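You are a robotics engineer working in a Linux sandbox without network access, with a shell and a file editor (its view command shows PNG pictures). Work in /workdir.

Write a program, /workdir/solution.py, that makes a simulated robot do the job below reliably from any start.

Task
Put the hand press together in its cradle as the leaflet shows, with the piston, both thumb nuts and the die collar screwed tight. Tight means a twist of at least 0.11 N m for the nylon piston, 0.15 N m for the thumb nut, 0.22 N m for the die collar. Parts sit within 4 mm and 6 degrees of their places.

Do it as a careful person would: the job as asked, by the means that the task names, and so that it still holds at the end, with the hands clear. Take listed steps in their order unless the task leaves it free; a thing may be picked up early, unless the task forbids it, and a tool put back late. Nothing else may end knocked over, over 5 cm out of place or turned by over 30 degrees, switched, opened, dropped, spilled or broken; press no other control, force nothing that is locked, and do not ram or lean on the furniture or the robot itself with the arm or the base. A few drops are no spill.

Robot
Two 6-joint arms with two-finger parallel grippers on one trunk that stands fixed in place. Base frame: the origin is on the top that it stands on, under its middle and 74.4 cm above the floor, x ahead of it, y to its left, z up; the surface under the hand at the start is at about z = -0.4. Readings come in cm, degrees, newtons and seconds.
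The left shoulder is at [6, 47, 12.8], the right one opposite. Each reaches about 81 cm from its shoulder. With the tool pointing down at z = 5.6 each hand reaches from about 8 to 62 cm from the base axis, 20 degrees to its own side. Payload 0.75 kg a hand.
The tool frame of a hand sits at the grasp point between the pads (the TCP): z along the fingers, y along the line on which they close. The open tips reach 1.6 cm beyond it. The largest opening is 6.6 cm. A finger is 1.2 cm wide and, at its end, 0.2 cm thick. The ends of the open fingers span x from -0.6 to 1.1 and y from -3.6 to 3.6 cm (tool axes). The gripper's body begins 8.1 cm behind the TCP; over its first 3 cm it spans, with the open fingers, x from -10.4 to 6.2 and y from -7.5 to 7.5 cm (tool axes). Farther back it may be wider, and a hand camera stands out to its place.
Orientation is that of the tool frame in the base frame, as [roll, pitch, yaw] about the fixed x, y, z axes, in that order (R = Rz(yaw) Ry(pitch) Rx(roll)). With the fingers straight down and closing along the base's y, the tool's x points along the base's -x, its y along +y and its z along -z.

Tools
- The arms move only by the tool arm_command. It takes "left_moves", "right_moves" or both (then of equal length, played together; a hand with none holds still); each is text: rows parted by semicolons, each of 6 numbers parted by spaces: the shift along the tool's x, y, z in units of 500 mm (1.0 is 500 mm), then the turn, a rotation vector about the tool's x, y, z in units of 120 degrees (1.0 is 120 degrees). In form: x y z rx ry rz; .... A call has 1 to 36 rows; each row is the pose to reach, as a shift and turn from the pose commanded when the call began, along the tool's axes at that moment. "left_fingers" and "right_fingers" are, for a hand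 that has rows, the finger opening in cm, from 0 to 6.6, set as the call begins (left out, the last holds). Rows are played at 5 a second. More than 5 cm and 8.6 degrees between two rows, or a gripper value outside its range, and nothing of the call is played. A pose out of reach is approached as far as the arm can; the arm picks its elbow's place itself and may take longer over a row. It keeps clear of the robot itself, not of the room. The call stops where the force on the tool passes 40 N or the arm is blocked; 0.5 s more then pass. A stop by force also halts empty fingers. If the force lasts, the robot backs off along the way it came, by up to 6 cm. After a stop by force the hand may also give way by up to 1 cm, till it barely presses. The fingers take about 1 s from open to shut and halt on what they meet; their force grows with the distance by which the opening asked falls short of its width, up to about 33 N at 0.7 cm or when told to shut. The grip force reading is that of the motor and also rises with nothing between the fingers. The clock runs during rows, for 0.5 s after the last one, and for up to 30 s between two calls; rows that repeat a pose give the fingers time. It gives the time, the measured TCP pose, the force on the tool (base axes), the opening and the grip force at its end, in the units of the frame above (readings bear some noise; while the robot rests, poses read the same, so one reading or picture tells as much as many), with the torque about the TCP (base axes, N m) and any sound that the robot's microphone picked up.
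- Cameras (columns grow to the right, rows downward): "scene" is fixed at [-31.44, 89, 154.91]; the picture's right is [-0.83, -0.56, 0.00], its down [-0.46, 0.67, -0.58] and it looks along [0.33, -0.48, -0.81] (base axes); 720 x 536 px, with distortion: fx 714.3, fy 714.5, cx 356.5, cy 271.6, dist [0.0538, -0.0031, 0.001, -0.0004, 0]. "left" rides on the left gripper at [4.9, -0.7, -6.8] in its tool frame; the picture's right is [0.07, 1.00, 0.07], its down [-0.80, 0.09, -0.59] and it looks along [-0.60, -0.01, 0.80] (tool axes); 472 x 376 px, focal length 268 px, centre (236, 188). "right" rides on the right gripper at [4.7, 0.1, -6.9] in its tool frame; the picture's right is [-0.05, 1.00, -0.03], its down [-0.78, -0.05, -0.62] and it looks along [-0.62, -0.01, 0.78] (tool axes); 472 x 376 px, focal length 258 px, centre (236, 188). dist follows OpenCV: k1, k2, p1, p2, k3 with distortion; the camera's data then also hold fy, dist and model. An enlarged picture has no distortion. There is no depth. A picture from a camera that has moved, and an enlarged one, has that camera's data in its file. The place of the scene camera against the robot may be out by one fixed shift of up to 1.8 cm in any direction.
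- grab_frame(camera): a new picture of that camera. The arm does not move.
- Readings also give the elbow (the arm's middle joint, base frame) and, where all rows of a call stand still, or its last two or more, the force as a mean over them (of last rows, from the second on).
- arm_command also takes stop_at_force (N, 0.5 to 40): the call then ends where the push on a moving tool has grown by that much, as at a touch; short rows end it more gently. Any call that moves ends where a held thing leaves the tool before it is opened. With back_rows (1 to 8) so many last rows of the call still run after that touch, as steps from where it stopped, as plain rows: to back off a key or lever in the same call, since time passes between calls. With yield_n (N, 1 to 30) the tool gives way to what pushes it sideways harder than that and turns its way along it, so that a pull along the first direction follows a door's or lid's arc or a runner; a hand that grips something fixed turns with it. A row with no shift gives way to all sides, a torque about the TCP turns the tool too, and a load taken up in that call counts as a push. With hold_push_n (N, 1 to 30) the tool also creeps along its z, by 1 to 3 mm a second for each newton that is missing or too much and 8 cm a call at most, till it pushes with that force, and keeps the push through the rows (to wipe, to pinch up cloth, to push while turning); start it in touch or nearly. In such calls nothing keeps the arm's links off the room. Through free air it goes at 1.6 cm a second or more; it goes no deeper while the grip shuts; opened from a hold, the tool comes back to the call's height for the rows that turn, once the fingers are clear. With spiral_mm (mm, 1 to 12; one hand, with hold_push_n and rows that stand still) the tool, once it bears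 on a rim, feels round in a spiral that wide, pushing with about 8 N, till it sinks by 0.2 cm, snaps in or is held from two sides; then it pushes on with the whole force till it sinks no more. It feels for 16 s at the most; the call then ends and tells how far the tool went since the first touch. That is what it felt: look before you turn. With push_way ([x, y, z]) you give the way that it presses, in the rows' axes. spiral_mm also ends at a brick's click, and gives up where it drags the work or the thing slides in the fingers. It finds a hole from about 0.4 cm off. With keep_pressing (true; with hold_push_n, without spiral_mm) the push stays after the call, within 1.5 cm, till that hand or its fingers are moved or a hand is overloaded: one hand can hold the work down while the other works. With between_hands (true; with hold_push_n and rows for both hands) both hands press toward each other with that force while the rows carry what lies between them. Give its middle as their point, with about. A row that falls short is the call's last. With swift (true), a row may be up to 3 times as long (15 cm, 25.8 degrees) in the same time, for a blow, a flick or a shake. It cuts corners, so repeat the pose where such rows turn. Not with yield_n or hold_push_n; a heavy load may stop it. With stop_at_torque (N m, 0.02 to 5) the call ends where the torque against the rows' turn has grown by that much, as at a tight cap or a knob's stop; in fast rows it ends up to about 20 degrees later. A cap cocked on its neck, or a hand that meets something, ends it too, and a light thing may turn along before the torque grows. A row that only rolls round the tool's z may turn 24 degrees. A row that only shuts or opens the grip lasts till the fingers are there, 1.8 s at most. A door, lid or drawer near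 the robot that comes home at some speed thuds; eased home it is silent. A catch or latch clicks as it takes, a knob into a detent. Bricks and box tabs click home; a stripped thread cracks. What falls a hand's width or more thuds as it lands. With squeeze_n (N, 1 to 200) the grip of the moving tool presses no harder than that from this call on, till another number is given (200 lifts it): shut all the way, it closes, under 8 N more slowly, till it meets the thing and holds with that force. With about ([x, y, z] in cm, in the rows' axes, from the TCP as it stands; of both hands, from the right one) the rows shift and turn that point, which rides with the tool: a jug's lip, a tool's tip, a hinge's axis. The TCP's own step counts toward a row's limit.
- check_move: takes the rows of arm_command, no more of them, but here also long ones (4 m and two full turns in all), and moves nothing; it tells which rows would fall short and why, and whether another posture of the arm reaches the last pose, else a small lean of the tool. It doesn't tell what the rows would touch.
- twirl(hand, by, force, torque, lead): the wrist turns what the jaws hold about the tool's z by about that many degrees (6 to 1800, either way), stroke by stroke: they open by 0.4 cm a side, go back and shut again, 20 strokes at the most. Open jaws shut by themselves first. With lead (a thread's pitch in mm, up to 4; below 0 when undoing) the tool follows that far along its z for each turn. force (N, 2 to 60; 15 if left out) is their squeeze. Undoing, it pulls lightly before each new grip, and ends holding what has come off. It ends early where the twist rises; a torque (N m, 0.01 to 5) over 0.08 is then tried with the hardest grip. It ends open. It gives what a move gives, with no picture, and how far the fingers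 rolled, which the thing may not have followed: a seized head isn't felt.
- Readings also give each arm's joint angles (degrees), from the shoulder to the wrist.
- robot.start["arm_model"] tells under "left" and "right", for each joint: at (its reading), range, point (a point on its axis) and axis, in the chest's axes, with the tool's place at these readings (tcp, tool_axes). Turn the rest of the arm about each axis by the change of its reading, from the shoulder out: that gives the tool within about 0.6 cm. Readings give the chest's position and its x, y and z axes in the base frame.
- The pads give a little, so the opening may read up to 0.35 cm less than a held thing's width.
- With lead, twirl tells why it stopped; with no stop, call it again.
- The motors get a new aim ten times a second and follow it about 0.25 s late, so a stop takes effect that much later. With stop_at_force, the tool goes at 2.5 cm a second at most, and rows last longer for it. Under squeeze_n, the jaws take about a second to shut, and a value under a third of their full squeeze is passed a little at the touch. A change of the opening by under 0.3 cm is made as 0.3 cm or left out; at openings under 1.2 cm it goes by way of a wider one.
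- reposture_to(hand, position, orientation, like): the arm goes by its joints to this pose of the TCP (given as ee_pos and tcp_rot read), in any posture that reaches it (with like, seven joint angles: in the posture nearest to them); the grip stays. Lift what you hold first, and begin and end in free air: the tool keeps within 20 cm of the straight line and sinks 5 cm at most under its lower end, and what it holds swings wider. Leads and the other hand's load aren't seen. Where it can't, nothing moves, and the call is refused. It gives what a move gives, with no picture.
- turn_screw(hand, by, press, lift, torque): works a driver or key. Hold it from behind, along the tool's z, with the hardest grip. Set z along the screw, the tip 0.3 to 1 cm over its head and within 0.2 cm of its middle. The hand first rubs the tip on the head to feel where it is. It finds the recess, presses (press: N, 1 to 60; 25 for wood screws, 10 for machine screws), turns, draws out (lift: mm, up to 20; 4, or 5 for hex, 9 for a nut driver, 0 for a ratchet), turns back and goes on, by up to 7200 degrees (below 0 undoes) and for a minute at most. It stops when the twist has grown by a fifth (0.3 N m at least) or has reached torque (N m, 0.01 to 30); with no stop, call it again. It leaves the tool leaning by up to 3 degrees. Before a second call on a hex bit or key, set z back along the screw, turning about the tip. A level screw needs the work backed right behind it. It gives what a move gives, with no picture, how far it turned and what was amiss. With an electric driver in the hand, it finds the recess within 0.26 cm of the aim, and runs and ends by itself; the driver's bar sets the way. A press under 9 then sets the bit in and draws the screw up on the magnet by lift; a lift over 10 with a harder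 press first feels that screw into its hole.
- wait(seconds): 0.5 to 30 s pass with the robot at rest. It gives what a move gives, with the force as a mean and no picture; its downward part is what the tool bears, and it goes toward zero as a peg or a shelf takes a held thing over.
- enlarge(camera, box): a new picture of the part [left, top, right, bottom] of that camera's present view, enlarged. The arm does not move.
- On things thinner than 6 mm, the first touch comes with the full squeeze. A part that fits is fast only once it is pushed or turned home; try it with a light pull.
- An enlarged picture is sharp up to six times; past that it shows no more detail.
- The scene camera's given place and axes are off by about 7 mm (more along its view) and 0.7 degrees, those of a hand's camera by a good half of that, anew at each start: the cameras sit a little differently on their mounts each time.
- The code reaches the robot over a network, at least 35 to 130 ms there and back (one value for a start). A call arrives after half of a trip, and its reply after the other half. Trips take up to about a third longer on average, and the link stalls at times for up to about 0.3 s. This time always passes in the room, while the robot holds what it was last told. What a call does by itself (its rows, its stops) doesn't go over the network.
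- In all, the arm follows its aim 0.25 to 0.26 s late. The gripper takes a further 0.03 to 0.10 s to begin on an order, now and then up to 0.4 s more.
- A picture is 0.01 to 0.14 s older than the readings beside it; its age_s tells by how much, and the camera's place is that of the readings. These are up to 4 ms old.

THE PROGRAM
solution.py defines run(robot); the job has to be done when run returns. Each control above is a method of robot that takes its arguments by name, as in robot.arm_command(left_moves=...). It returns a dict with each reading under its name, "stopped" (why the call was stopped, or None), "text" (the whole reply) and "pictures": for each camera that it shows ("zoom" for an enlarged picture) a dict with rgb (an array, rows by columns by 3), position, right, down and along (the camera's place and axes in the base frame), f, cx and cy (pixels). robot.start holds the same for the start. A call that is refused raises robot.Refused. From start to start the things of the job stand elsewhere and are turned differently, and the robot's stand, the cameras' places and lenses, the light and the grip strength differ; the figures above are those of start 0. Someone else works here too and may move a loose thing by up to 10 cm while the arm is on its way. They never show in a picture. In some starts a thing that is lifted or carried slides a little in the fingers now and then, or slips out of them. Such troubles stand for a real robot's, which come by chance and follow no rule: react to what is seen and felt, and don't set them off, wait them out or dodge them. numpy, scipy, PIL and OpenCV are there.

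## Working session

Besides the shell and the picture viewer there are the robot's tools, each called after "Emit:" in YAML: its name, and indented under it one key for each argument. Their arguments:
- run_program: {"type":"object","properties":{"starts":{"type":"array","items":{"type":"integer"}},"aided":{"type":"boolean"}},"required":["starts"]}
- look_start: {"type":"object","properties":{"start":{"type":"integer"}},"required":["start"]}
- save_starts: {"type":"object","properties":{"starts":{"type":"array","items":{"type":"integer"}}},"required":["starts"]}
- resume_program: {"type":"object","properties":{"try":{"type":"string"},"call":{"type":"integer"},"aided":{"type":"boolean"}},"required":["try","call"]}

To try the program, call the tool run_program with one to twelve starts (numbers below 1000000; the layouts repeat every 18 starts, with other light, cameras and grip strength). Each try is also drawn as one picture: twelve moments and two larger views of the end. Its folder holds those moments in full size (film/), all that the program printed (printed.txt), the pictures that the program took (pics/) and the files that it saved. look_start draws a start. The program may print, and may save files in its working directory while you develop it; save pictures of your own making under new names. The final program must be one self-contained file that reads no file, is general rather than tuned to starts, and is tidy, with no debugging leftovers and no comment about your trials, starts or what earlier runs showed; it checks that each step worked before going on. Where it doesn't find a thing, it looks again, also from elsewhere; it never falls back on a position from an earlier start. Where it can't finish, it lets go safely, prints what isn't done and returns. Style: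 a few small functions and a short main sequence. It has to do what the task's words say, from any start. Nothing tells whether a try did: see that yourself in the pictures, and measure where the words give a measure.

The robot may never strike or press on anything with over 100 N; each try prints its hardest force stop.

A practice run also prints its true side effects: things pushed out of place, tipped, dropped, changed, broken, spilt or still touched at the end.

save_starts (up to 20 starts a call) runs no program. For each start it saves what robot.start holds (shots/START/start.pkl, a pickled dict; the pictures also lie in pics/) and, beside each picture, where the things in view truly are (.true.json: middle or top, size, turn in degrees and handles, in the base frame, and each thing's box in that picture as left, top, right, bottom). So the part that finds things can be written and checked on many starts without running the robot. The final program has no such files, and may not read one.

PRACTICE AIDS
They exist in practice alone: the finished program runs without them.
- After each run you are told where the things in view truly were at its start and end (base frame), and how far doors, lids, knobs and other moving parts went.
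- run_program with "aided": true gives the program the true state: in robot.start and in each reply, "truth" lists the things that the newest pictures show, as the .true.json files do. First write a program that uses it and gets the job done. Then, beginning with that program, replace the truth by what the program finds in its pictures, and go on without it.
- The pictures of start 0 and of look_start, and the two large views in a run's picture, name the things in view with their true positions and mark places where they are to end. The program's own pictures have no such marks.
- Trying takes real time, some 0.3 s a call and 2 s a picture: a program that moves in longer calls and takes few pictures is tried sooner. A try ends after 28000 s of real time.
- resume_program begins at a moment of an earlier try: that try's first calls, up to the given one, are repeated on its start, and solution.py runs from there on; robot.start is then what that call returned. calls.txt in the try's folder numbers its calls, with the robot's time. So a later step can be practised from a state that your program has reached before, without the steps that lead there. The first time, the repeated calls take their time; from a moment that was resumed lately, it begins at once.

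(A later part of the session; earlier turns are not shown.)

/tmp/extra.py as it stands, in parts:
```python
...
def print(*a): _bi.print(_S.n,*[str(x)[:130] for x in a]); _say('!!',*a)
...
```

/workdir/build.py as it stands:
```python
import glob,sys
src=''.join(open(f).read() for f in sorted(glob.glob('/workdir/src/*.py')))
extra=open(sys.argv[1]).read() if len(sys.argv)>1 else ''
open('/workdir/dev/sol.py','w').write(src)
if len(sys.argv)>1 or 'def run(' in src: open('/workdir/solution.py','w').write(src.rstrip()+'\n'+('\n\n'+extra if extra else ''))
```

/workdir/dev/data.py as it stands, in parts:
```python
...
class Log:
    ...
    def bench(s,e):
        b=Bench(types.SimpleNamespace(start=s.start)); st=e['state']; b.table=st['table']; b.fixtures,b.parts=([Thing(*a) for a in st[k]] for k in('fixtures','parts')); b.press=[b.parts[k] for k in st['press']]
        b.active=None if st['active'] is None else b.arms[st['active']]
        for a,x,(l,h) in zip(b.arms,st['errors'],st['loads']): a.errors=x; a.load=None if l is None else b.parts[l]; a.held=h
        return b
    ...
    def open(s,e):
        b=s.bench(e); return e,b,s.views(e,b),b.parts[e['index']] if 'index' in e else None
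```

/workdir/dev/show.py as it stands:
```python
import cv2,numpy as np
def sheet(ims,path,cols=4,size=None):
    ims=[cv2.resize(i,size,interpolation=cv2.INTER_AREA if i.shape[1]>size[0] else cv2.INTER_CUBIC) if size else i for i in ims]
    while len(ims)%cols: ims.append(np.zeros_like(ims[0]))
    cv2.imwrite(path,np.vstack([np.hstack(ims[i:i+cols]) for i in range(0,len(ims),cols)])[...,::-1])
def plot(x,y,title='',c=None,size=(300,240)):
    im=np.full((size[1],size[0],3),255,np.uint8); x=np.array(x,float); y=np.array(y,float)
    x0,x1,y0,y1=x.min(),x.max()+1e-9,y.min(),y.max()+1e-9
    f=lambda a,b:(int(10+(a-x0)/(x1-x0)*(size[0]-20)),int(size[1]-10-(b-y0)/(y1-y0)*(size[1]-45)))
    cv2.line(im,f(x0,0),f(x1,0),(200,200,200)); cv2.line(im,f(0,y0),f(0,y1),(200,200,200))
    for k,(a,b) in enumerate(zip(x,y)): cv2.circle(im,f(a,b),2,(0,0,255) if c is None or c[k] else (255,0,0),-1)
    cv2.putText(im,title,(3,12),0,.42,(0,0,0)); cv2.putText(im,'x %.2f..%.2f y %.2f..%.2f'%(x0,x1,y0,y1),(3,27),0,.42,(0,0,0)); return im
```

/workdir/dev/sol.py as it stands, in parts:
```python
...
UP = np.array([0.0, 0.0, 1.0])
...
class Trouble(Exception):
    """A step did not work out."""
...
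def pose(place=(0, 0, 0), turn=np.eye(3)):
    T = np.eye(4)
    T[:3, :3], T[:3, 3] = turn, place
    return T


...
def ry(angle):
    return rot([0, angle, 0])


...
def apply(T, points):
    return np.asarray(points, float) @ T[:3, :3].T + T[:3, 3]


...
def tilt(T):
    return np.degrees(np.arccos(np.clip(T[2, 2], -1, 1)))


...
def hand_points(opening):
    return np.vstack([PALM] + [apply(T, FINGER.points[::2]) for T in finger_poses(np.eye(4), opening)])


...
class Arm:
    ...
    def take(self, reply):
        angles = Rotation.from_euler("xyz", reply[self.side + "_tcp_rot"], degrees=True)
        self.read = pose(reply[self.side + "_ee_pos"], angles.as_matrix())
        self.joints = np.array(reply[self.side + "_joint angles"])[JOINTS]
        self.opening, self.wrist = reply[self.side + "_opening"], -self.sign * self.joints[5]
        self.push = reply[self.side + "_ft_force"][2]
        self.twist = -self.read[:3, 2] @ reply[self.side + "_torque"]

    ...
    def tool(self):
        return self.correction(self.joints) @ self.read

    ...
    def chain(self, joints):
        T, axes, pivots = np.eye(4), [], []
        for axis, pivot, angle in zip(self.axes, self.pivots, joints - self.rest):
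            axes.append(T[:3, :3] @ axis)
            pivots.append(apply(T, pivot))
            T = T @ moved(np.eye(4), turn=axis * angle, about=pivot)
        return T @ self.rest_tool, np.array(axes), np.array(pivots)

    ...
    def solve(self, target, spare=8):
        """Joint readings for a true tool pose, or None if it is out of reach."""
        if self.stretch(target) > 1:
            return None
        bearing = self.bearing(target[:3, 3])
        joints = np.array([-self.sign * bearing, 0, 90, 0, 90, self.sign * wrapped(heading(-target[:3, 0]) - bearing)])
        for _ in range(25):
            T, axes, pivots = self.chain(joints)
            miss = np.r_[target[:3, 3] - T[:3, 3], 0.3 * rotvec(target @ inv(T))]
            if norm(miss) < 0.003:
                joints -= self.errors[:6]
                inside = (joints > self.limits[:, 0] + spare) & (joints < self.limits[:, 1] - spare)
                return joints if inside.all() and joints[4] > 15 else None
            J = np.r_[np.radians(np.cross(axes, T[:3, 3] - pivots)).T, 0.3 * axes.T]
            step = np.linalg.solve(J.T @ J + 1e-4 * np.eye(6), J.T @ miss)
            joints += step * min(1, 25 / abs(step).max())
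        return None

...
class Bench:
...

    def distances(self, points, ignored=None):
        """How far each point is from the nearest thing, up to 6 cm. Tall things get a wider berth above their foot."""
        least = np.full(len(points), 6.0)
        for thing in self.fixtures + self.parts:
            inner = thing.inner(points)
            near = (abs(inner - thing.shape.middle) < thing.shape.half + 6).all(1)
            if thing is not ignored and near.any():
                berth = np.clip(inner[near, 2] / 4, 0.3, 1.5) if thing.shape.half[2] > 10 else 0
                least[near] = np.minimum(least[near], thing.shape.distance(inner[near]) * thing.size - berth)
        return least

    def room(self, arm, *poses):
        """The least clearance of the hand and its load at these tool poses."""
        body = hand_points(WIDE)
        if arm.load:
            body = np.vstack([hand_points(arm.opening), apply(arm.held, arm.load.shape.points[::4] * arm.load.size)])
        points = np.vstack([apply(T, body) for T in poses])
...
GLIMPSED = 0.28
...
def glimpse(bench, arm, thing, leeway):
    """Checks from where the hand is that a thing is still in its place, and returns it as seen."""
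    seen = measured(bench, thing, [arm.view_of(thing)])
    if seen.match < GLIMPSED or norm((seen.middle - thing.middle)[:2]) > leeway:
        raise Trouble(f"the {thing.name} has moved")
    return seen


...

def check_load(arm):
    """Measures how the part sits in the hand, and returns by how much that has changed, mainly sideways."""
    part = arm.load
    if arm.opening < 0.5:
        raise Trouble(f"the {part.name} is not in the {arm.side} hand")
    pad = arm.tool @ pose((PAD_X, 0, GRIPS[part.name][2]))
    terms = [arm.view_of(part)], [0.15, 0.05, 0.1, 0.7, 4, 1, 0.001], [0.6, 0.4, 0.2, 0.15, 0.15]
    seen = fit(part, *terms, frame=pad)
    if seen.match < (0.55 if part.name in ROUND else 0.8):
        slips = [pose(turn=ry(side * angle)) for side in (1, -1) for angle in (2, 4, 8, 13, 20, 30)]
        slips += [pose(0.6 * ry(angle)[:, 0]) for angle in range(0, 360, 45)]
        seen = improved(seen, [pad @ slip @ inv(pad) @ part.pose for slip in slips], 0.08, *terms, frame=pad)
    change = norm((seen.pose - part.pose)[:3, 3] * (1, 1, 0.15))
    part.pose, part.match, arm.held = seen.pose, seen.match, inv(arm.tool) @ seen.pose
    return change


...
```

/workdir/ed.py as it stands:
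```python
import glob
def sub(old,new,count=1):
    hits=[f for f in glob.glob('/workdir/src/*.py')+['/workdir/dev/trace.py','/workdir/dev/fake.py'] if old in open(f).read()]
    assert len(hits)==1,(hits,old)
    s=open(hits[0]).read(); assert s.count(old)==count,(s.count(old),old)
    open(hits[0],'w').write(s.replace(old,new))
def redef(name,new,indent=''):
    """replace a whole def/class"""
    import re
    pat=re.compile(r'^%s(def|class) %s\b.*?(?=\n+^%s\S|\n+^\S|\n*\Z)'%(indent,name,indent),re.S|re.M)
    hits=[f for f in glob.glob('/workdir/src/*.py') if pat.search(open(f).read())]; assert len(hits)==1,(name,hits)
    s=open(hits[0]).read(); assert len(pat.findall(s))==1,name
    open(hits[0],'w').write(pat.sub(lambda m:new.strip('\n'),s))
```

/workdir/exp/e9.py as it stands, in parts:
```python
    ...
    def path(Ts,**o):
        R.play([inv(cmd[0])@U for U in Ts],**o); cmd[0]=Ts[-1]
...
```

```bash
cd /workdir; cat dev/p.sh dev/calls.py dev/see.py dev/data.py; cat dev/fake.py; cat dev/fakeall.sh dev/fuzzall.sh
```

```text
#!/bin/bash
# p.sh run from to   (compact printed log by call number)
f=$(ls /workdir/runs/$1*/trace.txt 2>/dev/null || ls /workdir/runs/$1*/printed.txt)
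awk -v a=${2:-0} -v b=${3:-99999} '{if($1+0>0)n=$1+0; if(n>=a&&n<=b)print}' $f | sed 's/ true d/ d/; s/  */ /g; s/\[ /[/g; s/ \]/]/g; s/-0\. /0 /g; s/\b0\././g; s/; the commanded pose.*//' | cut -c1-${W:-150}
from data import *
L=Log(sys.argv[1]); a,z=map(int,sys.argv[2:4]); b=L.bench([e for e in L.ev if e['kind']=='state'][0]); A={x.side:x for x in b.arms}
for e in L.ev:
    if e['kind']=='call' and a<=e['n']<=z:
        arm=A[e['side']]; r=e['reply']; arm.take(r); s=e['side']
        print(e['n'],'/'.join(e['where'][-2:]),e['rows'],'cmd',np.round(e['last'][[0,1,2,5]],2),*e['opts'].values(),'at',arm.tool[:3,3],'w%.0f'%arm.wrist,'lean%.1f'%(180-tilt(arm.tool)),'o%.2f'%arm.opening,'g%.0f'%r[s+'_grasp_force'],'F',np.round(r[s+'_ft_force']).astype(int),'tw%.2f'%arm.twist,(r['stopped'] or '')[:50])
from data import *
# see.py run n name [run n name ...]
ims=[]; a=sys.argv[1:]
for run,n,name in zip(a[::3],a[1::3],a[2::3]):
    e,b,views,th=Log(run).get(int(n),name); r=th.at(e['result'][0])
    ims+=[crop(v,[r],400,1.25) for v in views]
sheet(ims,'/tmp/a.png',3)
import sys,glob,pickle,types,os,time
sys.path.insert(0,'/workdir/dev')
from sol import *
from show import sheet
np.set_printoptions(precision=2,suppress=True,linewidth=220)
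NAMES={'pale press bar':'pale bar','dark press bar':'dark bar','brass barrel':'barrel','steel die':'die','nylon piston':'piston','thumb nut':'nut','die collar':'collar','press cradle':'cradle'}
def truth(n):
    import json
    out=[]
    for k in (n%18,n%18+18):
      for c in ('scene','right','left'):
        for t in json.load(open(f'/workdir/shots/{k}/pics/000_{c}.true.json'))['things']:
            if not any(o['name']==t['name'] and norm(np.subtract(o['centre'],t['centre']))<.5 for o in out): out.append(t)
    for t in out: t['kind']=NAMES.get(t['name'])
    return out
def survey(n,cal=True):
    st,log=pickle.load(open(glob.glob(f'/workdir/runs/00[78]_start{n}/log.pkl')[0],'rb'))
    rb=types.SimpleNamespace(start=st); arms={s:Arm(rb,s) for s in('right','left')}; views=[]; z=None
    if cal:
        x,z=pickle.load(open(f'/workdir/dev/cal/{n}.pkl','rb'))
        for s in arms: arms[s].errors=x[s]
    for k,p in enumerate(log):
        if n<117 and k==0: continue
        a=arms[p['side']]; a.joints=p['q']; a.opening=p['opening']; views.append(View(a,p,p['rgb']))
    return arms,views,z
def true_things(n,dz=0):
    out=[]; tr=truth(n); s=[t['size'][0]/31.2 for t in tr if t['kind']=='cradle'][0]
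    for t in tr:
        if t['kind']: out.append((t,s))
    return out
def draw(view,things,k=1,col=(0,255,255),im=None,occl=True):
    if im is None: im=cv2.resize(view.rgb,None,fx=k,fy=k,interpolation=cv2.INTER_CUBIC)
    for th in things:
        P=th.edges(view,[o for o in things if o is not th] if occl else [])[0]
        for u in view.project(P): cv2.circle(im,tuple(int(a) for a in ((u+.5)*k-.5)*16),16,col,-1,cv2.LINE_AA,4)
    return im
def crop(view,things,size=240,pad=1.3):
    th=things[0]; u=view.project(th.outer(th.shape.corners)); c=(u.min(0)+u.max(0))/2; h=(u.max(0)-u.min(0)).max()/2*pad; k=size/2/h
    M=np.array([[k,0,size/2-k*c[0]],[0,k,size/2-k*c[1]]]); im=cv2.warpAffine(view.rgb,M,(size,size),flags=cv2.INTER_CUBIC)
    for t in things:
        for p in view.project(t.edges(view,[o for o in things if o is not t])[0]): cv2.circle(im,tuple(int(a) for a in (M@np.r_[p,1])*16),14,(0,255,255),-1,cv2.LINE_AA,4)
    return im
def load_views(run,n):
    st=pickle.load(open(f'/workdir/dev/cal/start{n}.pkl','rb')); x,z=pickle.load(open(f'/workdir/dev/cal/{n}.pkl','rb'))
    arms={s:Arm(types.SimpleNamespace(start=st),s) for s in x}
    for s in x: arms[s].errors=x[s]
    out=[]
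    for d in pickle.load(open(f'/workdir/runs/{run}_start{n}/views.pkl','rb')):
        v=View.__new__(View); v.__dict__.update(d); v.arm=arms[d['side']]; v.locate(); out.append(v)
    return arms,out,z,{a[0]:Thing(*a) for a in pickle.load(open(f'/workdir/dev/cal/things{n}.pkl','rb'))}
def v6(T): return np.r_[T[:3,3],rotvec(T)]
def events(run):
    for f in sorted(glob.glob(f'/workdir/runs/{run}*/log*.pkl')):
        with open(f,'rb') as h:
            while h.peek(1): yield pickle.load(h)
class Log:
    def __init__(s,run):
        s.ev=list(events(run)); s.start=s.ev[0]['start']; s.run=run
    def bench(s,e):
        b=Bench(types.SimpleNamespace(start=s.start)); st=e['state']; b.table=st['table']; b.fixtures,b.parts=([Thing(*a) for a in st[k]] for k in('fixtures','parts')); b.press=[b.parts[k] for k in st['press']]
        b.active=None if st['active'] is None else b.arms[st['active']]
        for a,x,(l,h) in zip(b.arms,st['errors'],st['loads']): a.errors=x; a.load=None if l is None else b.parts[l]; a.held=h
        return b
    def views(s,e,b):
        out=[]
        for d in e['views']:
            v=View.__new__(View); v.__dict__.update(d); v.rgb=cv2.imdecode(d['jpg'],1); v.arm=[a for a in b.arms if a.side==d['side']][0]; v.locate(); out.append(v)
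        return out
    def get(s,n,name=None):
        ev=[e for e in s.ev if e['kind'] in(('measured','load') if name else('scan',)) and (not name or e['state']['parts'][e['index']][0]==name) and e['state']['n']<=n]
        return s.open(ev[-1])
    def open(s,e):
        b=s.bench(e); return e,b,s.views(e,b),b.parts[e['index']] if 'index' in e else None
"""kinematic fake: tests the planner only"""
import sys,pickle,time,types; sys.path.insert(0,'/workdir/dev')
import sol; from sol import *
np.set_printoptions(precision=1,suppress=True,linewidth=200)
class Refused(Exception): pass
class Fake:
    Refused=Refused
    def __init__(s):
        s.start=pickle.load(open('/workdir/dev/cal/start108.pkl','rb')); s.t=0; s.calls=0
        s.k={a:Arm(s,a) for a in('left','right')}; s.open={'left':6.6,'right':6.6}
    def reply(s):
        r=dict(stopped=None,t=s.t)
        for a,k in s.k.items():
            T=k.chain(k.joints)[0]; q=np.zeros(7); q[JOINTS]=k.joints
            r.update({a+'_ee_pos':T[:3,3],a+'_tcp_rot':Rotation.from_matrix(T[:3,:3]).as_euler('xyz',degrees=True),a+'_joint angles':q,a+'_opening':s.open[a],a+'_ft_force':[0,0,0],a+'_torque':np.zeros(3)})
        return r
    def check_move(s,**o):
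        a='left' if 'left_moves' in o else 'right'; k=s.k[a]; v=np.array(o[a+'_moves'].split(),float); s.checks+=1
        P=apply(k.chain(k.joints)[0]@pose(v[:3]*50,rot(v[3:]*120)),hand_points(s.open[a]))
        return dict(text='no clear posture' if norm(P-k.pivots[0]*(1,1,0),axis=1).min()<12.2 else '')
    checks=0
    def arm_command(s,**o):
        a='left' if 'left_moves' in o else 'right'; k=s.k[a]; T0=k.chain(k.joints)[0]; prev=np.eye(4); rows=o[a+'_moves'].split(';'); s.calls+=1
        assert len(rows)<=36,len(rows)
        if a+'_fingers' in o: s.open[a]=o[a+'_fingers'] or s.width
        for row in rows:
            v=np.array(row.split(),float); S=pose(v[:3]*50,rot(v[3:]*120)); D=inv(prev)@S; prev=S; w=rotvec(D)
            assert norm(D[:3,3])<5 and norm(w)<(24 if norm(w[:2])<.01 else 8.6),(D[:3,3],w)
            target=T0@S; q=k.joints.copy()
            for _ in range(30):
                T,axes,piv=k.chain(q); miss=np.r_[target[:3,3]-T[:3,3],.3*rotvec(target@inv(T))]
                if norm(miss)<.002: break
                J=np.r_[np.radians(np.cross(axes,T[:3,3]-piv)).T,.3*axes.T]; st=np.linalg.solve(J.T@J+1e-4*np.eye(6),J.T@miss); q=np.clip(q+st*min(1,10/abs(st).max()),*k.limits.T)
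            if norm(miss)>.1: print('      SHORT',a,target[:3,3],miss,q)
            k.joints=q; s.t+=.2
        s.t+=.6
        return dict(s.reply(),stopped='torque grew' if 'stop_at_torque' in o else None)
def world(n):
    th=[Thing(*a) for a in pickle.load(open(f'/workdir/dev/cal/things{n}.pkl','rb'))]; x,z=pickle.load(open(f'/workdir/dev/cal/{n}.pkl','rb'))
    if n==116: th[-2].pose=moved(resting('die',th[0].size,rz(0)@ry(36),z).pose,[44.8,-14.1,0])
    return th,x,z
def play(n,change=None,verbose=False):
    th,x,z=world(n); rb=Fake(); log=[]
    if change: change(th,z)
    def survey(b):
        for a in b.arms: a.errors=x[a.side]; a.take(rb.reply()); park(b,a)
        b.table=z; b.parts=[t for t in th if t.name not in('board','leaflet')]; b.press=b.parts[:1]
        dark,pale=b.parts[1].pose,b.parts[2].pose; along=dark[:3,0]+pale[:3,0]*np.sign(dark[:3,0]@pale[:3,0])
        b.fixtures=[Thing("robot",pose(UP*z),1),Thing("rack",pose(np.r_[(dark+pale)[:2,3]/2,z],rz(heading(along))),1)]+[t for t in th if t.name in('board','leaflet')]
    def measured(b,t,views,*a):
        if len(views)<2 and sys._getframe(1).f_code.co_name!='glimpse': log.append(f'({len(views)} views of {t.name})')
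        if t.name=='die' and t.middle[2]>9: t.pose=raised(t.pose,-.1)
        return Thing(t.name,t.pose,t.size,1. if views else 0)
    def pick_(b,arm,part,G):
        rb.width=width(part); log.append('%s:%s'%(arm.side[0].upper(),part.name[:4])+('/%.0f'%(180-tilt(G)) if tilt(G)<179 else '')+(' s%.1f'%c if (c:=strain(b,arm,part,part.pose,G))>3 else '')); O['pick'](b,arm,part,G)
    def set_down_(b,arm,*a):
        p=arm.load; O['set_down'](b,arm,*a); p.pose=raised(p.pose,b.table-p.bottom); log.append('>(%.0f,%.0f)'%tuple(p.middle[:2])+('t%.0f'%tilt(p.pose) if tilt(p.pose)>5 else ''))
    def crossing_(b,arm,target):
        w=O['crossing'](b,arm,target)
        if not w or sys._getframe(1).f_code.co_name!='go': return w
        A,B=w; r=b.room(arm,*line(arm.tool,A,1),*arm.route(*(arm.solve(T,0)+arm.errors[:6] for T in(A,B))),*line(B,target,1))
        if r<.6: log.append('[room %.1f %s->%s]'%(r,arm.tool[:3,3],target[:3,3]))
        return A,B
    sol.survey=survey; sol.measured=measured; sol.check_load=lambda arm:0; sol.tighten=lambda a,n:1; Arm.view_of=lambda a,t:None; sol.pick=pick_; sol.set_down=set_down_; sol.crossing=crossing_
    sol.print=lambda *a:log.append('\n    !! '+' '.join(map(str,a))) if 'together' not in a[0] else log.append('OK')
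    t=time.time(); sol.run(rb); print(f'L{n%18} t{rb.t:.0f} c{rb.calls}+{rb.checks} cpu{time.time()-t:.0f}',' '.join(log),flush=True)
O={k:getattr(sol,k) for k in('pick','set_down','crossing')}
if __name__=='__main__':
    for n in map(int,sys.argv[1:]): play(108+n)
cd /workdir; python3 build.py; cd dev; export OMP_NUM_THREADS=1; (python3 fake.py 0 1 2 3 4 5 6 7 8 2>&1| uniq > /tmp/a.txt &  python3 fake.py 9 10 11 12 13 14 15 16 17 2>&1| uniq > /tmp/b.txt; wait); cat /tmp/a.txt /tmp/b.txt | cut -c1-600
cd /workdir; python3 build.py; cd dev; export OMP_NUM_THREADS=1; (python3 fuzz.py $1 $2 0 1 2 3 4 5 6 7 8 2>&1| uniq > /tmp/a.txt &  python3 fuzz.py $1 $2 9 10 11 12 13 14 15 16 17 2>&1| uniq > /tmp/b.txt; wait); cat /tmp/a.txt /tmp/b.txt | python3 -c "
import sys,re
s=re.sub(r'\n +!! [a-z ]+: @',' @',sys.stdin.read())
for blk in re.split(r'\n(?=L\d)',s):
    if '!!' in blk or 'OK' not in blk or '[room' in blk or 'SHORT' in blk: print(blk[:25],'...',blk[25:][-${3:-420}:])
    else: print(blk[:25],'ok',*re.findall(r'\(\d views[^)]*\)',blk))
"
```

```bash
cd /workdir; cat > dev/t_mast.py <<'E'
from data import *
import re
def clear(arm,q):
    p=arm.chain(q)[2]; seg=np.linspace(p[2],p[4],30); d=norm(seg[:,:2],axis=1); k=d.argmin(); return d[k],seg[k,2]
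for run in sys.argv[1:]:
    L=Log(run); b=L.bench([e for e in L.ev if e['kind']=='state'][0]); A={x.side:x for x in b.arms}
    ns=[int(l.split()[0]) for l in open(f'/workdir/runs/{run}/trace.txt') if "robot's body" in l and 'TEXT' in l]
    last=-9
    for e in L.ev:
        if e['kind']=='call' and e['n'] in ns:
            if e['n']-last>1:
                arm=A[e['side']]; arm.take(e['reply']); P=apply(arm.tool,hand_points(arm.opening))
                print(run,e['n'],e['where'][-3:],arm.tool[:3,3],'lean %.0f'%(180-tilt(arm.tool)),'q',arm.joints,'forearm',np.round(clear(arm,arm.joints),1),'hand-mast %.1f hand-foot %.1f'%(norm(P[:,:2],axis=1).min(),norm(P-arm.pivots[0]*(1,1,0),axis=1).min()))
            last=e['n']
    del L
E
python3 build.py; cd dev; python3 t_mast.py 044_start205 045_start220 045_start223 045_start234 047_start264 047_start269; cd ..; grep -H "   hand " runs/04[0-7]*/trace.txt | grep -v TEXT | grep -E "m0\.[0-4]" | cut -c1-200
```

```text
044_start205 284 ['set_down', 'move', 'follow'] [ 11.26 -27.07   3.36] lean 45 q [116.2  -5.4 154.4 -53.5  59.  142.3] forearm [30.4 17.5] hand-mast 21.5 hand-foot 13.0
045_start220 427 ['set_down', 'sink', 'follow'] [ 12.29 -27.33   2.8 ] lean 41 q [  34.4   -6.8  154.4   50.3   55.3 -137.1] forearm [42.3 18. ] hand-mast 26.6 hand-foot 13.0
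045_start223 391 ['set_down', 'go', 'travel'] [ 18.28 -40.31   7.2 ] lean 33 q [ 39.9  -8.3 139.3  -8.6  82.7 -73.7] forearm [39.9 23.7] hand-mast 29.1 hand-foot 13.8
045_start234 546 ['set_down', 'sink', 'follow'] [ 12.45 -27.22   2.28] lean 40 q [  34.9   -5.7  154.7   52.1   52.  -138.3] forearm [42.1 17.5] hand-mast 26.3 hand-foot 12.9
047_start264 402 ['take_hold', 'sink', 'follow'] [ 15.3  -24.66   2.34] lean 29 q [ 51.7 -14.7 156.5  48.1  26.2  89.3] forearm [37.6 19.8] hand-mast 26.7 hand-foot 11.9
047_start264 404 ['take_hold', 'sink', 'follow'] [ 15.3  -24.67   1.74] lean 29 q [ 51.6 -13.1 156.9  51.4  25.1  85.4] forearm [37.7 19.2] hand-mast 26.7 hand-foot 11.6
047_start269 433 ['go', 'move', 'follow'] [14.42  9.07  7.57] lean 46 q [ 95.1  59.8  32.7 -43.  100.4 -78.8] forearm [ 1.8 21.9] hand-mast 5.8 hand-foot 50.9
runs/040_start180/trace.txt: 387   432    hand piston m0.48 open -0.17 shift [-0.03 -0.01  0.01] turn [0.1 0.1 0.1] true d[-0.   0.2  0. ] tilt 1 yaw 109.0
runs/040_start182/trace.txt: 208   242    hand pale bar m0.49 open 0.17 shift [-0.   -0.01  0.02] turn [0.  0.1 0.1] true d[ 0.5 -0.1  0. ] tilt 0 yaw 98.0
runs/044_start203/trace.txt: 620   978    hand barrel m0.28 open -0.10 shift [-0.01  0.03  0.04] turn [-0.   1.7 -0.4] true d[ 0.1 -0.2  0.7] tilt 64 yaw 60.0
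runs/044_start210/trace.txt: 676  1103    hand barrel m0.36 open -0.05 shift [-0.13 -0.04  0.15] turn [ 0.1  2.3 -0.2] true d[0.1 0.1 0.9] tilt 47 yaw 145.0
runs/044_start210/trace.txt: 682  1115    hand barrel m0.29 open -0.05 shift [-0.06 -0.07 -0.  ] turn [ 0.  -0.   0.6] true d[-0.9  0.5 -0. ] tilt 31 yaw -99.0
runs/045_start223/trace.txt: 606   890    hand collar m0.49 open -0.08 shift [ 0.08 -0.01 -0.01] turn [-0.   0.6  0.3] true d[0.4 0.1 0.2] tilt 93 yaw -164.0
runs/047_start256/trace.txt: 205   243    hand pale bar m0.44 open 0.16 shift [0.01 0.04 0.06] turn [ 0.7 -0.1 -0.2] true d[0.3 0.2 0.1] tilt 1 yaw 98.0
runs/047_start262/trace.txt:1869  2303    hand die m0.24 open -0.78 shift [-0.13 -0.02 -0.01] turn [ 0.1  2.7 -0. ] true d[ 0.8 -0.3  2.8] tilt 1 yaw 178.0
runs/047_start269/trace.txt: 525   742    hand piston m0.09 open -0.16 shift [-0.09  0.02 -0.05] turn [-0.6 -3.  -0. ] true d[1.  1.1 3.7] tilt 29 yaw 43.0
runs/047_start269/trace.txt: 981  1384    hand barrel m0.49 open -0.08 shift [-0.03  0.03  0.19] turn [-0.3  0.  -2.3] true d[ 0.2 -0.1  0.2] tilt 2 yaw 77.0
```

```bash
cd /workdir; W=170 dev/p.sh 047_start269 420 640; echo; W=170 dev/p.sh 047_start262 1840 1930; cd dev; python3 calls.py 047_start269 518 532;  python3 calls.py 047_start262 1864 1876
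```

```text
 424 465 sink 2.77 True [. -.01 -2.78] push 2
 428 470 hand piston m0.73 open -.17 shift [.04 .04 .01] turn [-.1 .3 -.1] d[.3 0 .1] tilt 97 yaw 70.0
 433 484 TEXT right hand out of reach, approached as far as the arm can: row 4 (row 4: the arm would meet the robot's body; short by 1.9 cm and .0 degrees)
 433 484 !! piston: the right arm was stopped: stopped in row 5 (right hand): the arm was blocked (forearm on the robot's body)
 433 484 attempt
 442 522 !! piston: the right arm was stopped: stopped in row 4 (right hand): the arm was blocked (forearm on the robot's body)
 442 522 attempt
 451 562 !! piston: the right arm was stopped: stopped in row 3 (right hand): the arm was blocked (forearm on the robot's body)
 451 562 attempt
 460 603 !! piston: the right arm was stopped: stopped in row 3 (right hand): the arm was blocked (forearm on the robot's body)
 460 603 attempt
 467 627 !! piston: the right arm has no clear way
 467 627 attempt
 480 678 hand piston m0.74 open -.17 shift [.07 . .03] turn [.2 .8 .2] d[.3 -.1 .] tilt 1 yaw 16.0
 485 685 sink 1.64 False [-.03 -.04 -1.08] push 15
 489 690 set down piston [23.91 -42.14 2.72]
 495 700 see r piston 3 m0.54 at [23.88 -42.19 2.87] moved [-.03 -.06 .15] tilt .2 d[.3 -.1 .3] tilt 0 yaw 17.0
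 499 700 pick right piston lean 0 strain .0
 504 718 home 1 [.06 0 .03] [-.1 0 .5] elbow 147
 505 718 see r piston 1 m0.71 at [23.93 -42.11 2.69] moved [.05 .08 -.19] tilt .6 d[.3 -.1 .1] tilt 0 yaw 16.0
 513 728 sink 2.83 True [.14 .05 -2.97] push 2
 516 731 hand piston m0.72 open -.16 shift [-.11 .03 .18] turn [-.1 .4 -.] d[.3 0 .] tilt 1 yaw 16.0
 525 742 hand piston m0.09 open -.16 shift [-.09 .02 -.05] turn [-.6 -3. -.] d[1. 1.1 3.7] tilt 29 yaw 43.0
 530 749 sink 1.17 True [.01 .09 -1.23] push 5
 534 755 set down piston [11.94 2.71 2.72]
 534 755 attempt
 552 785 see l piston 3 m0.09 at [11.83 2.29 3.07] moved [-.1 -.42 .35] tilt 9.3 d[1.7 1.5 2.5] tilt 95 yaw -51.0
 592 831 scan 7
 592 831 seek piston [10.28 .73 .61] tilt 94 m0.58 [10.28 .73 .61] d[.2 -.1 .] tilt 95 yaw -51.0
 592 831 !! piston: the piston was not where it was expected
 592 831 attempt
 598 847 see l piston 2 m0.67 at [10.39 .69 .57] moved [.1 -.04 -.04] tilt 94.4 d[.3 -.1 -.] tilt 95 yaw -51.0
 601 847 pick left piston lean 90 strain 2.5
 609 870 home 2 [.02 -.13 .09] [-.5 -.1 .4] elbow 92
 610 870 see l piston 1 m0.81 at [10.29 .71 .56] moved [-.1 .02 -.] tilt 95.1 d[.2 -.1 -.] tilt 95 yaw -51.0
 618 880 sink 2.89 True [.06 -.01 -3.03] push 4
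 622 885 hand piston m0.63 open -.20 shift [.09 .04 -.03] turn [. 1. .3] d[.1 -.1 .] tilt 94 yaw -52.0
 628 894 hand piston m0.79 open -.20 shift [-.06 -.02 -.] turn [0 -.1 -.2] d[.3 -.1 .1] tilt 89 yaw -167.0
 636 904 sink 1.74 False [.07 -.52 -1.6] push 10
 640 910 set down piston [12.1 8.42 .51]
 640 910 attempt

1846 2272 see r die 3 m0.67 at [41.07 -21.23 1.12] moved [-.01 -.02 .09] tilt .4 d[.4 -.3 .2] tilt 0 yaw 177.0
1849 2272 pick right die lean 0 strain .9
1856 2289 home 2 [.04 .07 .13] [.5 -.7 -.] elbow 95
1857 2289 see r die 1 m0.79 at [41.11 -21.23 1.03] moved [.04 . -.09] tilt .8 d[.4 -.3 .1] tilt 0 yaw 177.0
1865 2298 sink 2.93 True [-.01 -.05 -2.91] push 4
1869 2303 hand die m0.24 open -.78 shift [-.13 -.02 -.01] turn [.1 2.7 -.] d[.8 -.3 2.8] tilt 1 yaw 178.0
1873 2304 !! die: the right arm was stopped: stopped in row 1 (right hand): the held thing left the tool
1873 2304 attempt
1885 2323 see r die 3 m0.68 at [40.33 -21.62 1.14] moved [-.47 -.13 .96] tilt .5 d[.3 -.3 .2] tilt 0 yaw 178.0
1888 2323 pick right die lean 0 strain .8
1895 2342 home 2 [.09 .07 .23] [.6 -.7 .2] elbow 97
1896 2342 see r die 1 m0.87 at [40.38 -21.6 1.04] moved [.05 .02 -.1] tilt .8 d[.4 -.3 .1] tilt 0 yaw 178.0
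1905 2352 sink 3.03 True [.08 -.03 -3.21] push 3
1909 2356 hand die m0.90 open -.17 shift [-.03 -.04 .09] turn [-.1 .1 -.] d[.4 -.3 .1] tilt 2 yaw 177.0
1916 2364 hand die m0.88 open -.17 shift [.01 -.01 .05] turn [-.1 .3 .] d[.5 -.2 -.1] tilt 0 yaw -153.0
1921 2371 sink 1.82 False [-.01 .04 -1.3] push 10
1925 2376 set down die [14.98 .14 .19]
1925 2376 attempt
521 move/follow 5 cmd [ 0.24  0.27 -7.95 -0.54] at [ 23.83 -42.26  12.98] w-8 lean1.5 o2.08 g22 F [ 1  0 -4] tw0.04 
522 go/travel 25 cmd [ -7.67  43.83   0.3  -29.48] at [14.58  1.78 13.55] w28 lean1.6 o2.08 g23 F [ -1 -10  -2] tw0.01 
523 go/travel 2 cmd [ 0.29  2.53  0.64 -1.23] at [12.41  3.12 12.83] w30 lean1.7 o2.08 g22 F [ -2 -11  -3] tw0.04 
524 move/follow 5 cmd [-0.11  0.28  7.25  0.66] at [12.52  3.73  6.54] w30 lean1.7 o2.08 g22 F [ 2  8 13] tw0.04 
526 move/follow 9 cmd [ 0.68 -0.15  2.99 -0.24] at [12.08  2.76  3.08] w29 lean3.9 o2.08 g22 F [ 0 -5  5] tw0.01 
527 sink/follow 3 cmd [-0.04 -0.    0.4   0.02] at [12.07  2.76  2.87] w29 lean4.1 o2.07 g23 F [0 0 5] tw0.03 
528 sink/follow 3 cmd [-0.04 -0.    0.4   0.02] at [12.08  2.85  2.45] w29 lean4.1 o2.08 g22 F [1 1 4] tw0.03 
529 sink/follow 3 cmd [-0.04 -0.    0.4   0.02] at [12.11  2.83  1.98] w29 lean4.1 o2.08 g22 F [0 0 5] tw0.01 
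530 sink/follow 2 cmd [-0.01 -0.    0.15  0.01] at [12.1   2.85  1.84] w29 lean4.1 o2.08 g22 F [1 0 5] tw0.04 
531 move/follow 3 cmd [ 0.02  0.   -0.21 -0.01] at [12.11  2.85  1.81] w29 lean4.0 o2.08 g22 F [0 1 2] tw-0.01 
532 release/grip 4 cmd [0. 0. 0. 0.] 200 3.0448258781967157 at [12.08  2.75  1.73] w29 lean4.2 o3.08 g0 F [1 2 3] tw0.02 
1864 sink/follow 3 cmd [ 0.01 -0.02  0.4   0.02] at [ 41.36 -21.02   2.48] w-2 lean1.2 o3.80 g0 F [0 1 3] tw0.05 
1865 sink/follow 2 cmd [ 0.   -0.01  0.16  0.01] at [ 41.34 -21.03   2.35] w-2 lean1.2 o3.80 g0 F [0 1 4] tw0.03 
1866 take_hold/grip 4 cmd [0. 0. 0. 0.] 200 0.0 at [ 41.33 -21.02   2.26] w-2 lean1.1 o2.68 g32 F [-1  0  2] tw-0.00 
1867 move/follow 4 cmd [-0.03  0.11 -1.99 -0.13] at [ 40.89 -21.38   2.75] w-2 lean0.8 o2.68 g32 F [ 0  1 -5] tw0.02 
1868 move/follow 4 cmd [ 0.03  0.11 -1.99 -0.13] at [ 40.97 -21.31   4.85] w-2 lean0.6 o2.05 g0 F [ 2  2 -4] tw0.01 
1873 move/follow 6 cmd [ 0.11  0.43 -8.12 -0.6 ] at [ 40.98 -21.33   4.86] w-2 lean0.7 o0.00 g25 F [1 1 0] tw-0.02 stopped in row 1 (right hand): the held thing left
1874 empty_hands/grip 4 cmd [0. 0. 0. 0.] 200 0.0 at [ 40.98 -21.33   4.86] w-2 lean0.7 o0.00 g26 F [ 1  0 -1] tw-0.01 
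1875 release/grip 4 cmd [0. 0. 0. 0.] 200 3.631931692457364 at [ 41.   -21.35   4.87] w-2 lean0.7 o3.59 g0 F [ 0  0 -1] tw-0.03 
1876 move/follow 4 cmd [ 0.06  0.21 -4.12 -0.29] at [ 40.9  -21.42   8.07] w-2 lean2.0 o3.59 g0 F [ 1  0 -4] tw0.04 
```

```bash
cd /workdir; W=170 dev/p.sh 047_start256 1880 2010; echo; W=170 dev/p.sh 047_start258 1730 1850
```

```text
1894 2392 see r cradle 3 m0.80 at [31.11 -20.63 4.59] moved [-.01 0 -.03] tilt .1 d[.2 .2 .2] tilt 0 yaw -75.0
1894 2392 see r collar 3 m0.69 at [31.05 -20.44 13.2] moved [-.05 .04 .05] tilt .2 d[.2 .2 .1] tilt 0 yaw -66.0
1894 2392 begun collar [.06 .04 .49] tilt .2 yaw -8.3
1901 2410 home 2 [.02 .05 .24] [.4 -.4 -.] elbow 98
1912 2424 sink 4.04 True [-.01 -.02 -4.01] push 3
1913 2424 stroke h0.49 m0.71 [30.98 -20.45 13.2] [-.09 .02 .58] w-153
1920 2439 stroke h0.36 m0.71 [31.03 -20.57 13.14] [-.01 -.01 .4] w154
1925 2454 stroke h0.23 m0.79 [31.05 -20.68 12.99] [-.09 -.01 .54] w154
1931 2470 stroke h0.11 m0.73 [31.06 -20.62 12.88] [-.09 .02 .66] w155
1937 2486 stroke h-.02 m0.78 [31.06 -20.65 12.75] [-.12 .01 .67] w155
1943 2497 stroke h-.04 m0.71 [31.04 -20.53 12.68] [-.65 -.04 .75] w-104
1943 2497 !! collar: the collar is not between the fingers
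1943 2497 attempt
1962 2506 see r cradle 3 m0.80 at [31.11 -20.62 4.61] moved [. . .01] tilt .2 d[.2 .2 .2] tilt 0 yaw -75.0
1962 2506 see r collar 3 m0.66 at [31.11 -20.56 12.71] moved [.07 -.04 -.03] tilt .2 d[.2 .1 .1] tilt 0 yaw 86.0
1962 2506 begun collar [-.06 -.06 -.03] tilt .2 yaw -8.9
1967 2520 home 1 [-.01 .09 .31] [.6 -.5 .1] elbow 98
1979 2535 sink 4.11 True [.04 -.04 -4.17] push 4
1980 2535 stroke h-.03 m0.71 [31.01 -20.57 12.7] [-.15 .01 .5] w-153
1986 2542 stroke h-.03 m0.75 [31. -20.57 12.67] [.09 -.06 .38] w-153
1997 2556 tighten .37 [.03 .05 .03 .02 .19 .23 .41 .49]

1741 2065 see r cradle 3 m0.72 at [29.62 -17.34 3.62] moved [. 0 .04] tilt .5 d[-.3 0 .] tilt 0 yaw -80.0
1741 2065 see r nut 3 m0.65 at [30.35 -21.92 8.1] moved [.01 -.02 -.13] tilt .5 d[-.4 0 -.1] tilt 0 yaw 89.0
1741 2065 finish nut True [-.01 -.01 .01] tilt .5 yaw -1.9
1741 2065 ===== nut real 2881
1741 2065 attempt
1762 2077 see r cradle 3 m0.73 at [29.61 -17.29 3.61] moved [-.01 .05 -.] tilt .3 d[-.3 . .] tilt 0 yaw -80.0
1762 2077 see r nut 3 m0.65 at [28.82 -12.19 8.06] moved [0 .11 .01] tilt 1.2 d[-.2 . -.1] tilt 0 yaw 37.0
1762 2077 begun nut [-.07 .01 -.03] tilt 1.2 yaw .5
1768 2094 home 2 [. .07 .05] [.5 -.4 .1] elbow 92
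1779 2106 sink 3.85 True [.1 .01 -3.99] push 2
1780 2106 stroke h-.03 m0.65 [28.79 -12.15 8.17] [-.07 .13 1.] w-76
1786 2115 stroke h-.04 m0.63 [28.82 -12.07 8.16] [-1.14 .11 .75] w-15
1786 2115 !! nut: the nut is not between the fingers
1786 2115 attempt
1809 2131 see r cradle 3 m0.74 at [29.62 -17.27 3.59] moved [.01 .02 -.02] tilt .3 d[-.3 -.1 -.] tilt 0 yaw -80.0
1809 2131 see r nut 3 m0.65 at [28.83 -12.17 8.03] moved [-.01 -.12 -.02] tilt .3 d[-.2 . -.2] tilt 0 yaw 36.0
1809 2131 begun nut [0 0 -.02] tilt .3 yaw -.0
1817 2151 home 2 [-.09 .07 .06] [.4 -.1 -.1] elbow 92
1827 2162 sink 3.86 True [-.02 -.07 -3.9] push 2
1828 2162 stroke h-.02 m0.67 [28.78 -12.11 8.16] [-.01 -.08 1.09] w-75
1833 2168 stroke h-.02 m0.61 [28.76 -12.17 8.17] [.08 -.04 .92] w-74
1849 2187 tighten .26 [.01 -.05 -.02 .04 .1 .14 .08 .08 -.09 -.05 .07 .27 .26]
```

```bash
cd /workdir/dev; python3 calls.py 047_start256 1935 1946;  python3 calls.py 047_start258 1778 1790; python3 see.py 047_start269 525 piston 047_start269 516 piston; ls ../runs/047_start269/; head -c 1500 ../runs/047_start269/printed.txt
```

```text
1935 screw/roll 33 cmd [  0.    0.    0.  -50.5] 0.159 at [ 31.09 -20.53  13.42] w154 lean0.0 o3.71 g34 F [2 2 1] tw0.09 
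1936 screw/grip 4 cmd [0. 0. 0. 0.] 200 4.582963638374205 at [ 31.09 -20.53  13.42] w155 lean0.1 o4.61 g0 F [ 0  0 -1] tw0.03 
1938 screw/roll 18 cmd [ 0.   0.   0.  50.2] at [ 31.08 -20.56  13.42] w-154 lean0.1 o4.61 g0 F [1 2 1] tw-0.03 
1939 move/follow 2 cmd [-0.02  0.03  0.08 -0.01] at [ 31.1  -20.53  13.42] w-155 lean0.1 o4.61 g0 F [1 2 1] tw-0.05 
1940 screw/grip 4 cmd [0. 0. 0. 0.] 39.6 0.0 at [ 31.13 -20.55  13.42] w-155 lean0.1 o3.68 g33 F [2 3 2] tw0.04 
1941 screw/roll 33 cmd [  0.    0.    0.  -50.1] 0.159 at [ 31.56 -20.86  13.43] w-104 lean0.5 o3.54 g32 F [4 2 2] tw-0.19 stopped in row 7 (right hand): the torque grew by 
1942 screw/grip 4 cmd [0. 0. 0. 0.] 200 4.582963638374205 at [ 31.59 -20.87  13.43] w-104 lean0.5 o4.62 g0 F [1 0 0] tw-0.01 
1944 move/follow 6 cmd [ 0.17  0.09 -4.    0.27] at [ 31.11 -20.68  16.66] w-105 lean1.2 o4.62 g0 F [ 0  0 -4] tw0.03 
1945 go/travel 3 cmd [ -0.07  -0.05  -0.78 -12.43] 6.6 at [ 31.06 -20.58  17.47] w-118 lean0.2 o6.60 g0 F [ 0  0 -3] tw-0.01 
1778 sink/follow 2 cmd [-0.01  0.01  0.17 -0.01] at [ 28.88 -12.16   9.36] w-76 lean0.8 o2.91 g0 F [2 1 3] tw-0.02 
1779 sink/follow 2 cmd [-0.01  0.01  0.15 -0.01] at [ 28.92 -12.12   9.17] w-76 lean0.8 o2.91 g0 F [1 1 2] tw-0.03 
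1781 screw/roll 3 cmd [ 0.    0.    0.   -1.49] at [ 28.94 -12.11   9.15] w-77 lean0.9 o2.91 g0 F [1 1 2] tw-0.04 
1782 move/follow 2 cmd [-0.03  0.06 -0.09  0.02] at [ 28.82 -12.26   9.13] w-77 lean0.4 o2.91 g0 F [-2 -3  1] tw-0.03 
1783 screw/grip 4 cmd [0. 0. 0. 0.] 27.0 0.0 at [ 28.82 -12.26   9.13] w-77 lean0.4 o2.02 g25 F [-1 -3  2] tw0.11 
1784 screw/roll 10 cmd [ 0.    0.    0.   70.11] 0.1275 at [ 28.52 -13.27   8.95] w-15 lean2.4 o1.41 g23 F [-2 -3  0] tw0.05 stopped in row 8 (right hand): the torque grew by 
1785 screw/grip 4 cmd [0. 0. 0. 0.] 200 2.933633815535817 at [ 28.61 -13.17   8.95] w-15 lean2.0 o2.91 g0 F [2 1 1] tw-0.00 
1787 move/follow 10 cmd [ 0.04 -0.39 -6.98  0.58] at [ 28.55 -13.23  15.14] w-15 lean3.2 o2.91 g0 F [ 0  0 -4] tw-0.04 
1788 go/travel 9 cmd [ -1.22   0.22   2.24 -44.13] 6.6 at [ 29.04 -12.    13.89] w-58 lean1.3 o6.60 g0 F [2 1 1] tw-0.01 
1789 move/follow 2 cmd [-0.04  0.31  1.06 -0.62] at [ 28.85 -12.11  13.08] w-58 lean0.4 o6.60 g0 F [1 0 3] tw0.01 
calls.txt
film
film.png
log0.pkl
log1.pkl
pics
printed.txt
solution.py
trace.txt
213 pale bar: the left arm was stopped: stopped in row 5 (left hand): the held thing left the tool; the commanded pose is now the meas
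267 pale bar: the pale bar was not where it was expected
433 piston: the right arm was stopped: stopped in row 5 (right hand): the arm was blocked (forearm on the robot's body); the commanded
442 piston: the right arm was stopped: stopped in row 4 (right hand): the arm was blocked (forearm on the robot's body); the commanded
451 piston: the right arm was stopped: stopped in row 3 (right hand): the arm was blocked (forearm on the robot's body); the commanded
460 piston: the right arm was stopped: stopped in row 3 (right hand): the arm was blocked (forearm on the robot's body); the commanded
467 piston: the right arm has no clear way
592 piston: the piston was not where it was expected
2778 The press is put together.
2780 end real 4628 cpu 343 rss 437
```

View /tmp/a.png

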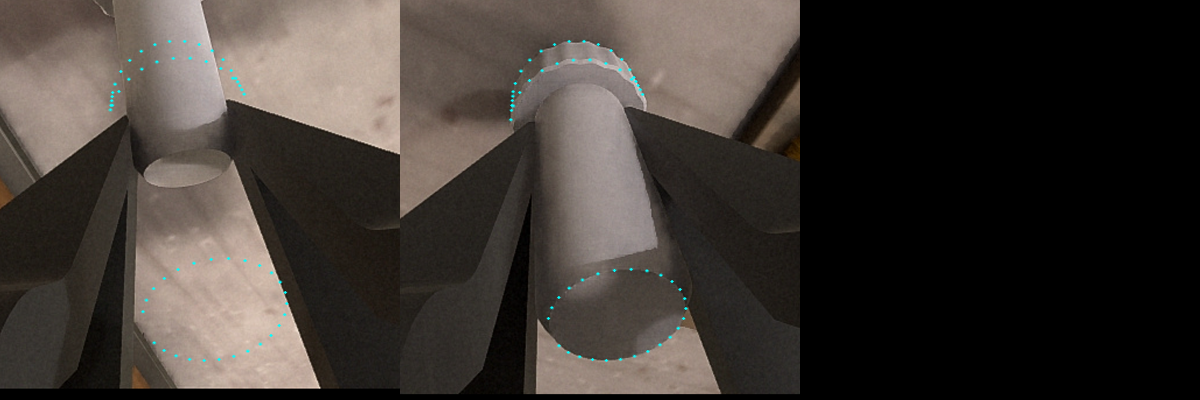

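```bash
cd /workdir; cat > /tmp/e.py <<'E'
import sys; sys.path.insert(0,'/workdir')
from ed import *
redef('distances','''
    def distances(self, points, ignored=None):
        """How far each point is from the nearest thing, up to 6 cm.

        Tall things get a wider berth above their foot. The rack's shape is only a bound, so fingertips may try within it.
        """
        least = np.full(len(points), 6.0)
        for thing in self.fixtures + self.parts:
            inner = thing.inner(points)
            near = (abs(inner - thing.shape.middle) < thing.shape.half + 6).all(1)
            if thing is not ignored and near.any():
                berth = np.clip(inner[near, 2] / 4, 0.3, 1.5) if thing.shape.half[2] > 10 else 0
                distance = thing.shape.distance(inner[near]) * thing.size - berth
                least[near] = np.clip(distance, 0 if thing.name == "rack" else -6, least[near])
        return least
''','    ')
sub('''                inside = (joints > self.limits[:, 0] + spare) & (joints < self.limits[:, 1] - spare)
                return joints if inside.all() and joints[4] > 15 else None''',
'''                inside = (joints > self.limits[:, 0] + spare) & (joints < self.limits[:, 1] - spare)
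                from_trunk = norm(np.linspace(pivots[2], pivots[4], 12)[:, :2], axis=1).min()
                return joints if inside.all() and joints[4] > 15 and from_trunk > 7 + spare / 4 else None''')
sub('''"""Joint readings for a true tool pose, or None if it is out of reach."""''','''"""Joint readings for a true tool pose, or None if it is out of reach or the forearm would meet the trunk."""''')
sub('''        slips += [pose(0.6 * ry(angle)[:, 0]) for angle in range(0, 360, 45)]
''','''        slips += [pose(0.6 * ry(angle)[:, 0]) for angle in range(0, 360, 45)] + [pose(z * UP) for z in (1.2, 1.8)]
''')
sub('''    check_load(arm)
    glimpse(bench, arm, bench.cradle, 1)
''','''    check_load(arm)
    if step.part.match < GLIMPSED:
        raise Trouble(f"the {step.part.name} has slid in the hand")
    glimpse(bench, arm, bench.cradle, 1)
''')
E
python3 /tmp/e.py; python3 build.py; for f in runs/04[0-7]*/trace.txt runs/039*/trace.txt; do grep -A6 -E "bar: .*(left the tool|not in the)" $f | grep -E "!!|see |seek" | sed "s|^|$(echo $f | cut -d/ -f2) |" | sed 's/  */ /g' | cut -c1-190; done; echo; grep -hE "!! .*(left the tool|not in the)" runs/04[0-7]*/trace.txt runs/039*/trace.txt | awk '{print $4}' | sort | uniq -c
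```

```text
047_start259 696 820 !! dark bar: the left arm was stopped: stopped in row 4 (left hand): the held thing left the tool; the commanded pose is now the measured one
047_start259 713 830 see l dark bar 3 m0.75 at [37.9 39.24 2.88] moved [-0.02 0.31 2.12] tilt 0.2 true d[-0.5 0.4 0.2] tilt 0 yaw -99.0
047_start259 726 847 see l dark bar 1 m0.85 at [37.89 39.22 2.82] moved [-0.01 -0.02 -0.05] tilt 0.2 true d[-0.5 0.4 0.1] tilt 0 yaw -99.0
047_start259 816 938 !! dark bar: the left arm was stopped: stopped in row 2 (left hand): the held thing left the tool; the commanded pose is now the measured one
047_start259 838 956 see l cradle 3 m0.76 at [29.15 -1.51 4.93] moved [-0.01 0.03 -0. ] tilt 0.2 true d[-0.2 0.3 0.2] tilt 0 yaw -89.0
047_start259 838 956 see l barrel 3 m0.80 at [29.25 -1.58 10.5 ] moved [ 0. -0.04 -0.01] tilt 0.1 true d[-0.1 0.3 0.2] tilt 0 yaw 91.0
047_start259 854 970 see l dark bar 3 m0.69 at [11.85 21.57 0.79] moved [-0.04 0.13 0.03] tilt 0.2 true d[-0.3 0.2 0.2] tilt 0 yaw 103.0
047_start268 761 954 !! dark bar: the left arm was stopped: stopped in row 6 (left hand): the held thing left the tool; the commanded pose is now the measured one
047_start268 778 966 see l dark bar 3 m0.05 at [37.25 44.15 0.32] moved [ 0.3 -0.03 0.08] tilt 3.3 true d[ 0.3 0.1 -4. ] tilt 1 yaw -124.0
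047_start268 815 1006 seek dark bar [45.03 40. 0.09] tilt 1 m0.80 [45.03 40. 0.09] true d[ 8.1 -4. -4.2] tilt 1 yaw -124.0
047_start268 815 1006 !! dark bar: the dark bar was not where it was expected
047_start269 213 242 !! pale bar: the left arm was stopped: stopped in row 5 (left hand): the held thing left the tool; the commanded pose is now the measured one
047_start269 230 253 see l pale bar 3 m0.08 at [33.46 43.97 0.5 ] moved [ 0.12 -0.47 -0.11] tilt 8.4 true d[-1.1 -3.7 -2. ] tilt 0 yaw -72.0
047_start269 267 292 seek pale bar [34.94 47.58 2.69] tilt 1 m0.80 [34.94 47.58 2.69] true d[ 0.3 -0.1 0.2] tilt 0 yaw -72.0
047_start269 267 292 !! pale bar: the pale bar was not where it was expected
039_start175 212 243 !! pale bar: the left arm was stopped: stopped in row 5 (left hand): the held thing left the tool; the commanded pose is now the measured one
039_start175 229 254 see l pale bar 3 m0.69 at [35.39 40.73 3.2 ] moved [-0.21 -0.44 1.94] tilt 0.4 true d[-0.5 0.2 -0. ] tilt 0 yaw -110.0
039_start175 240 261 see l pale bar 1 m0.73 at [35.42 40.7 3.2 ] moved [ 0.03 -0.04 0. ] tilt 0.2 true d[-0.5 0.2 -0. ] tilt 0 yaw -110.0
039_start176 279 334 !! pale bar: the right arm was stopped: stopped in row 6 (right hand): the held thing left the tool; the commanded pose is now the measured one
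039_start176 296 345 see r pale bar 3 m0.09 at [ 18.97 -16.12 1.35] moved [-0.19 0.03 0.5 ] tilt 1.1 true d[ 7.9 -1. 0.7] tilt 0 yaw 123.0
039_start176 333 388 seek pale bar [ 11.01 -15.49 0.76] tilt 0 m0.73 [ 11.01 -15.49 0.76] true d[-0.1 -0.4 0.2] tilt 0 yaw 123.0
039_start176 333 388 !! pale bar: the pale bar was not where it was expected
039_start177 219 273 !! pale bar: the left arm was stopped: stopped in row 5 (left hand): the held thing left the tool; the commanded pose is now the measured one
039_start177 236 286 see l pale bar 3 m0.72 at [26.88 33.15 2.18] moved [0.06 1.15 1.72] tilt 0.6 true d[ 0.3 -0.1 -0.1] tilt 0 yaw 97.0
039_start177 248 301 see l pale bar 1 m0.82 at [26.85 33.15 2.26] moved [-0.03 -0. 0.08] tilt 0.3 true d[ 0.2 -0.1 -0. ] tilt 0 yaw 97.0

      5 barrel:
      3 collar
      3 dark
      2 die
      2 die:
      1 nut:
      4 pale
      4 prep
```

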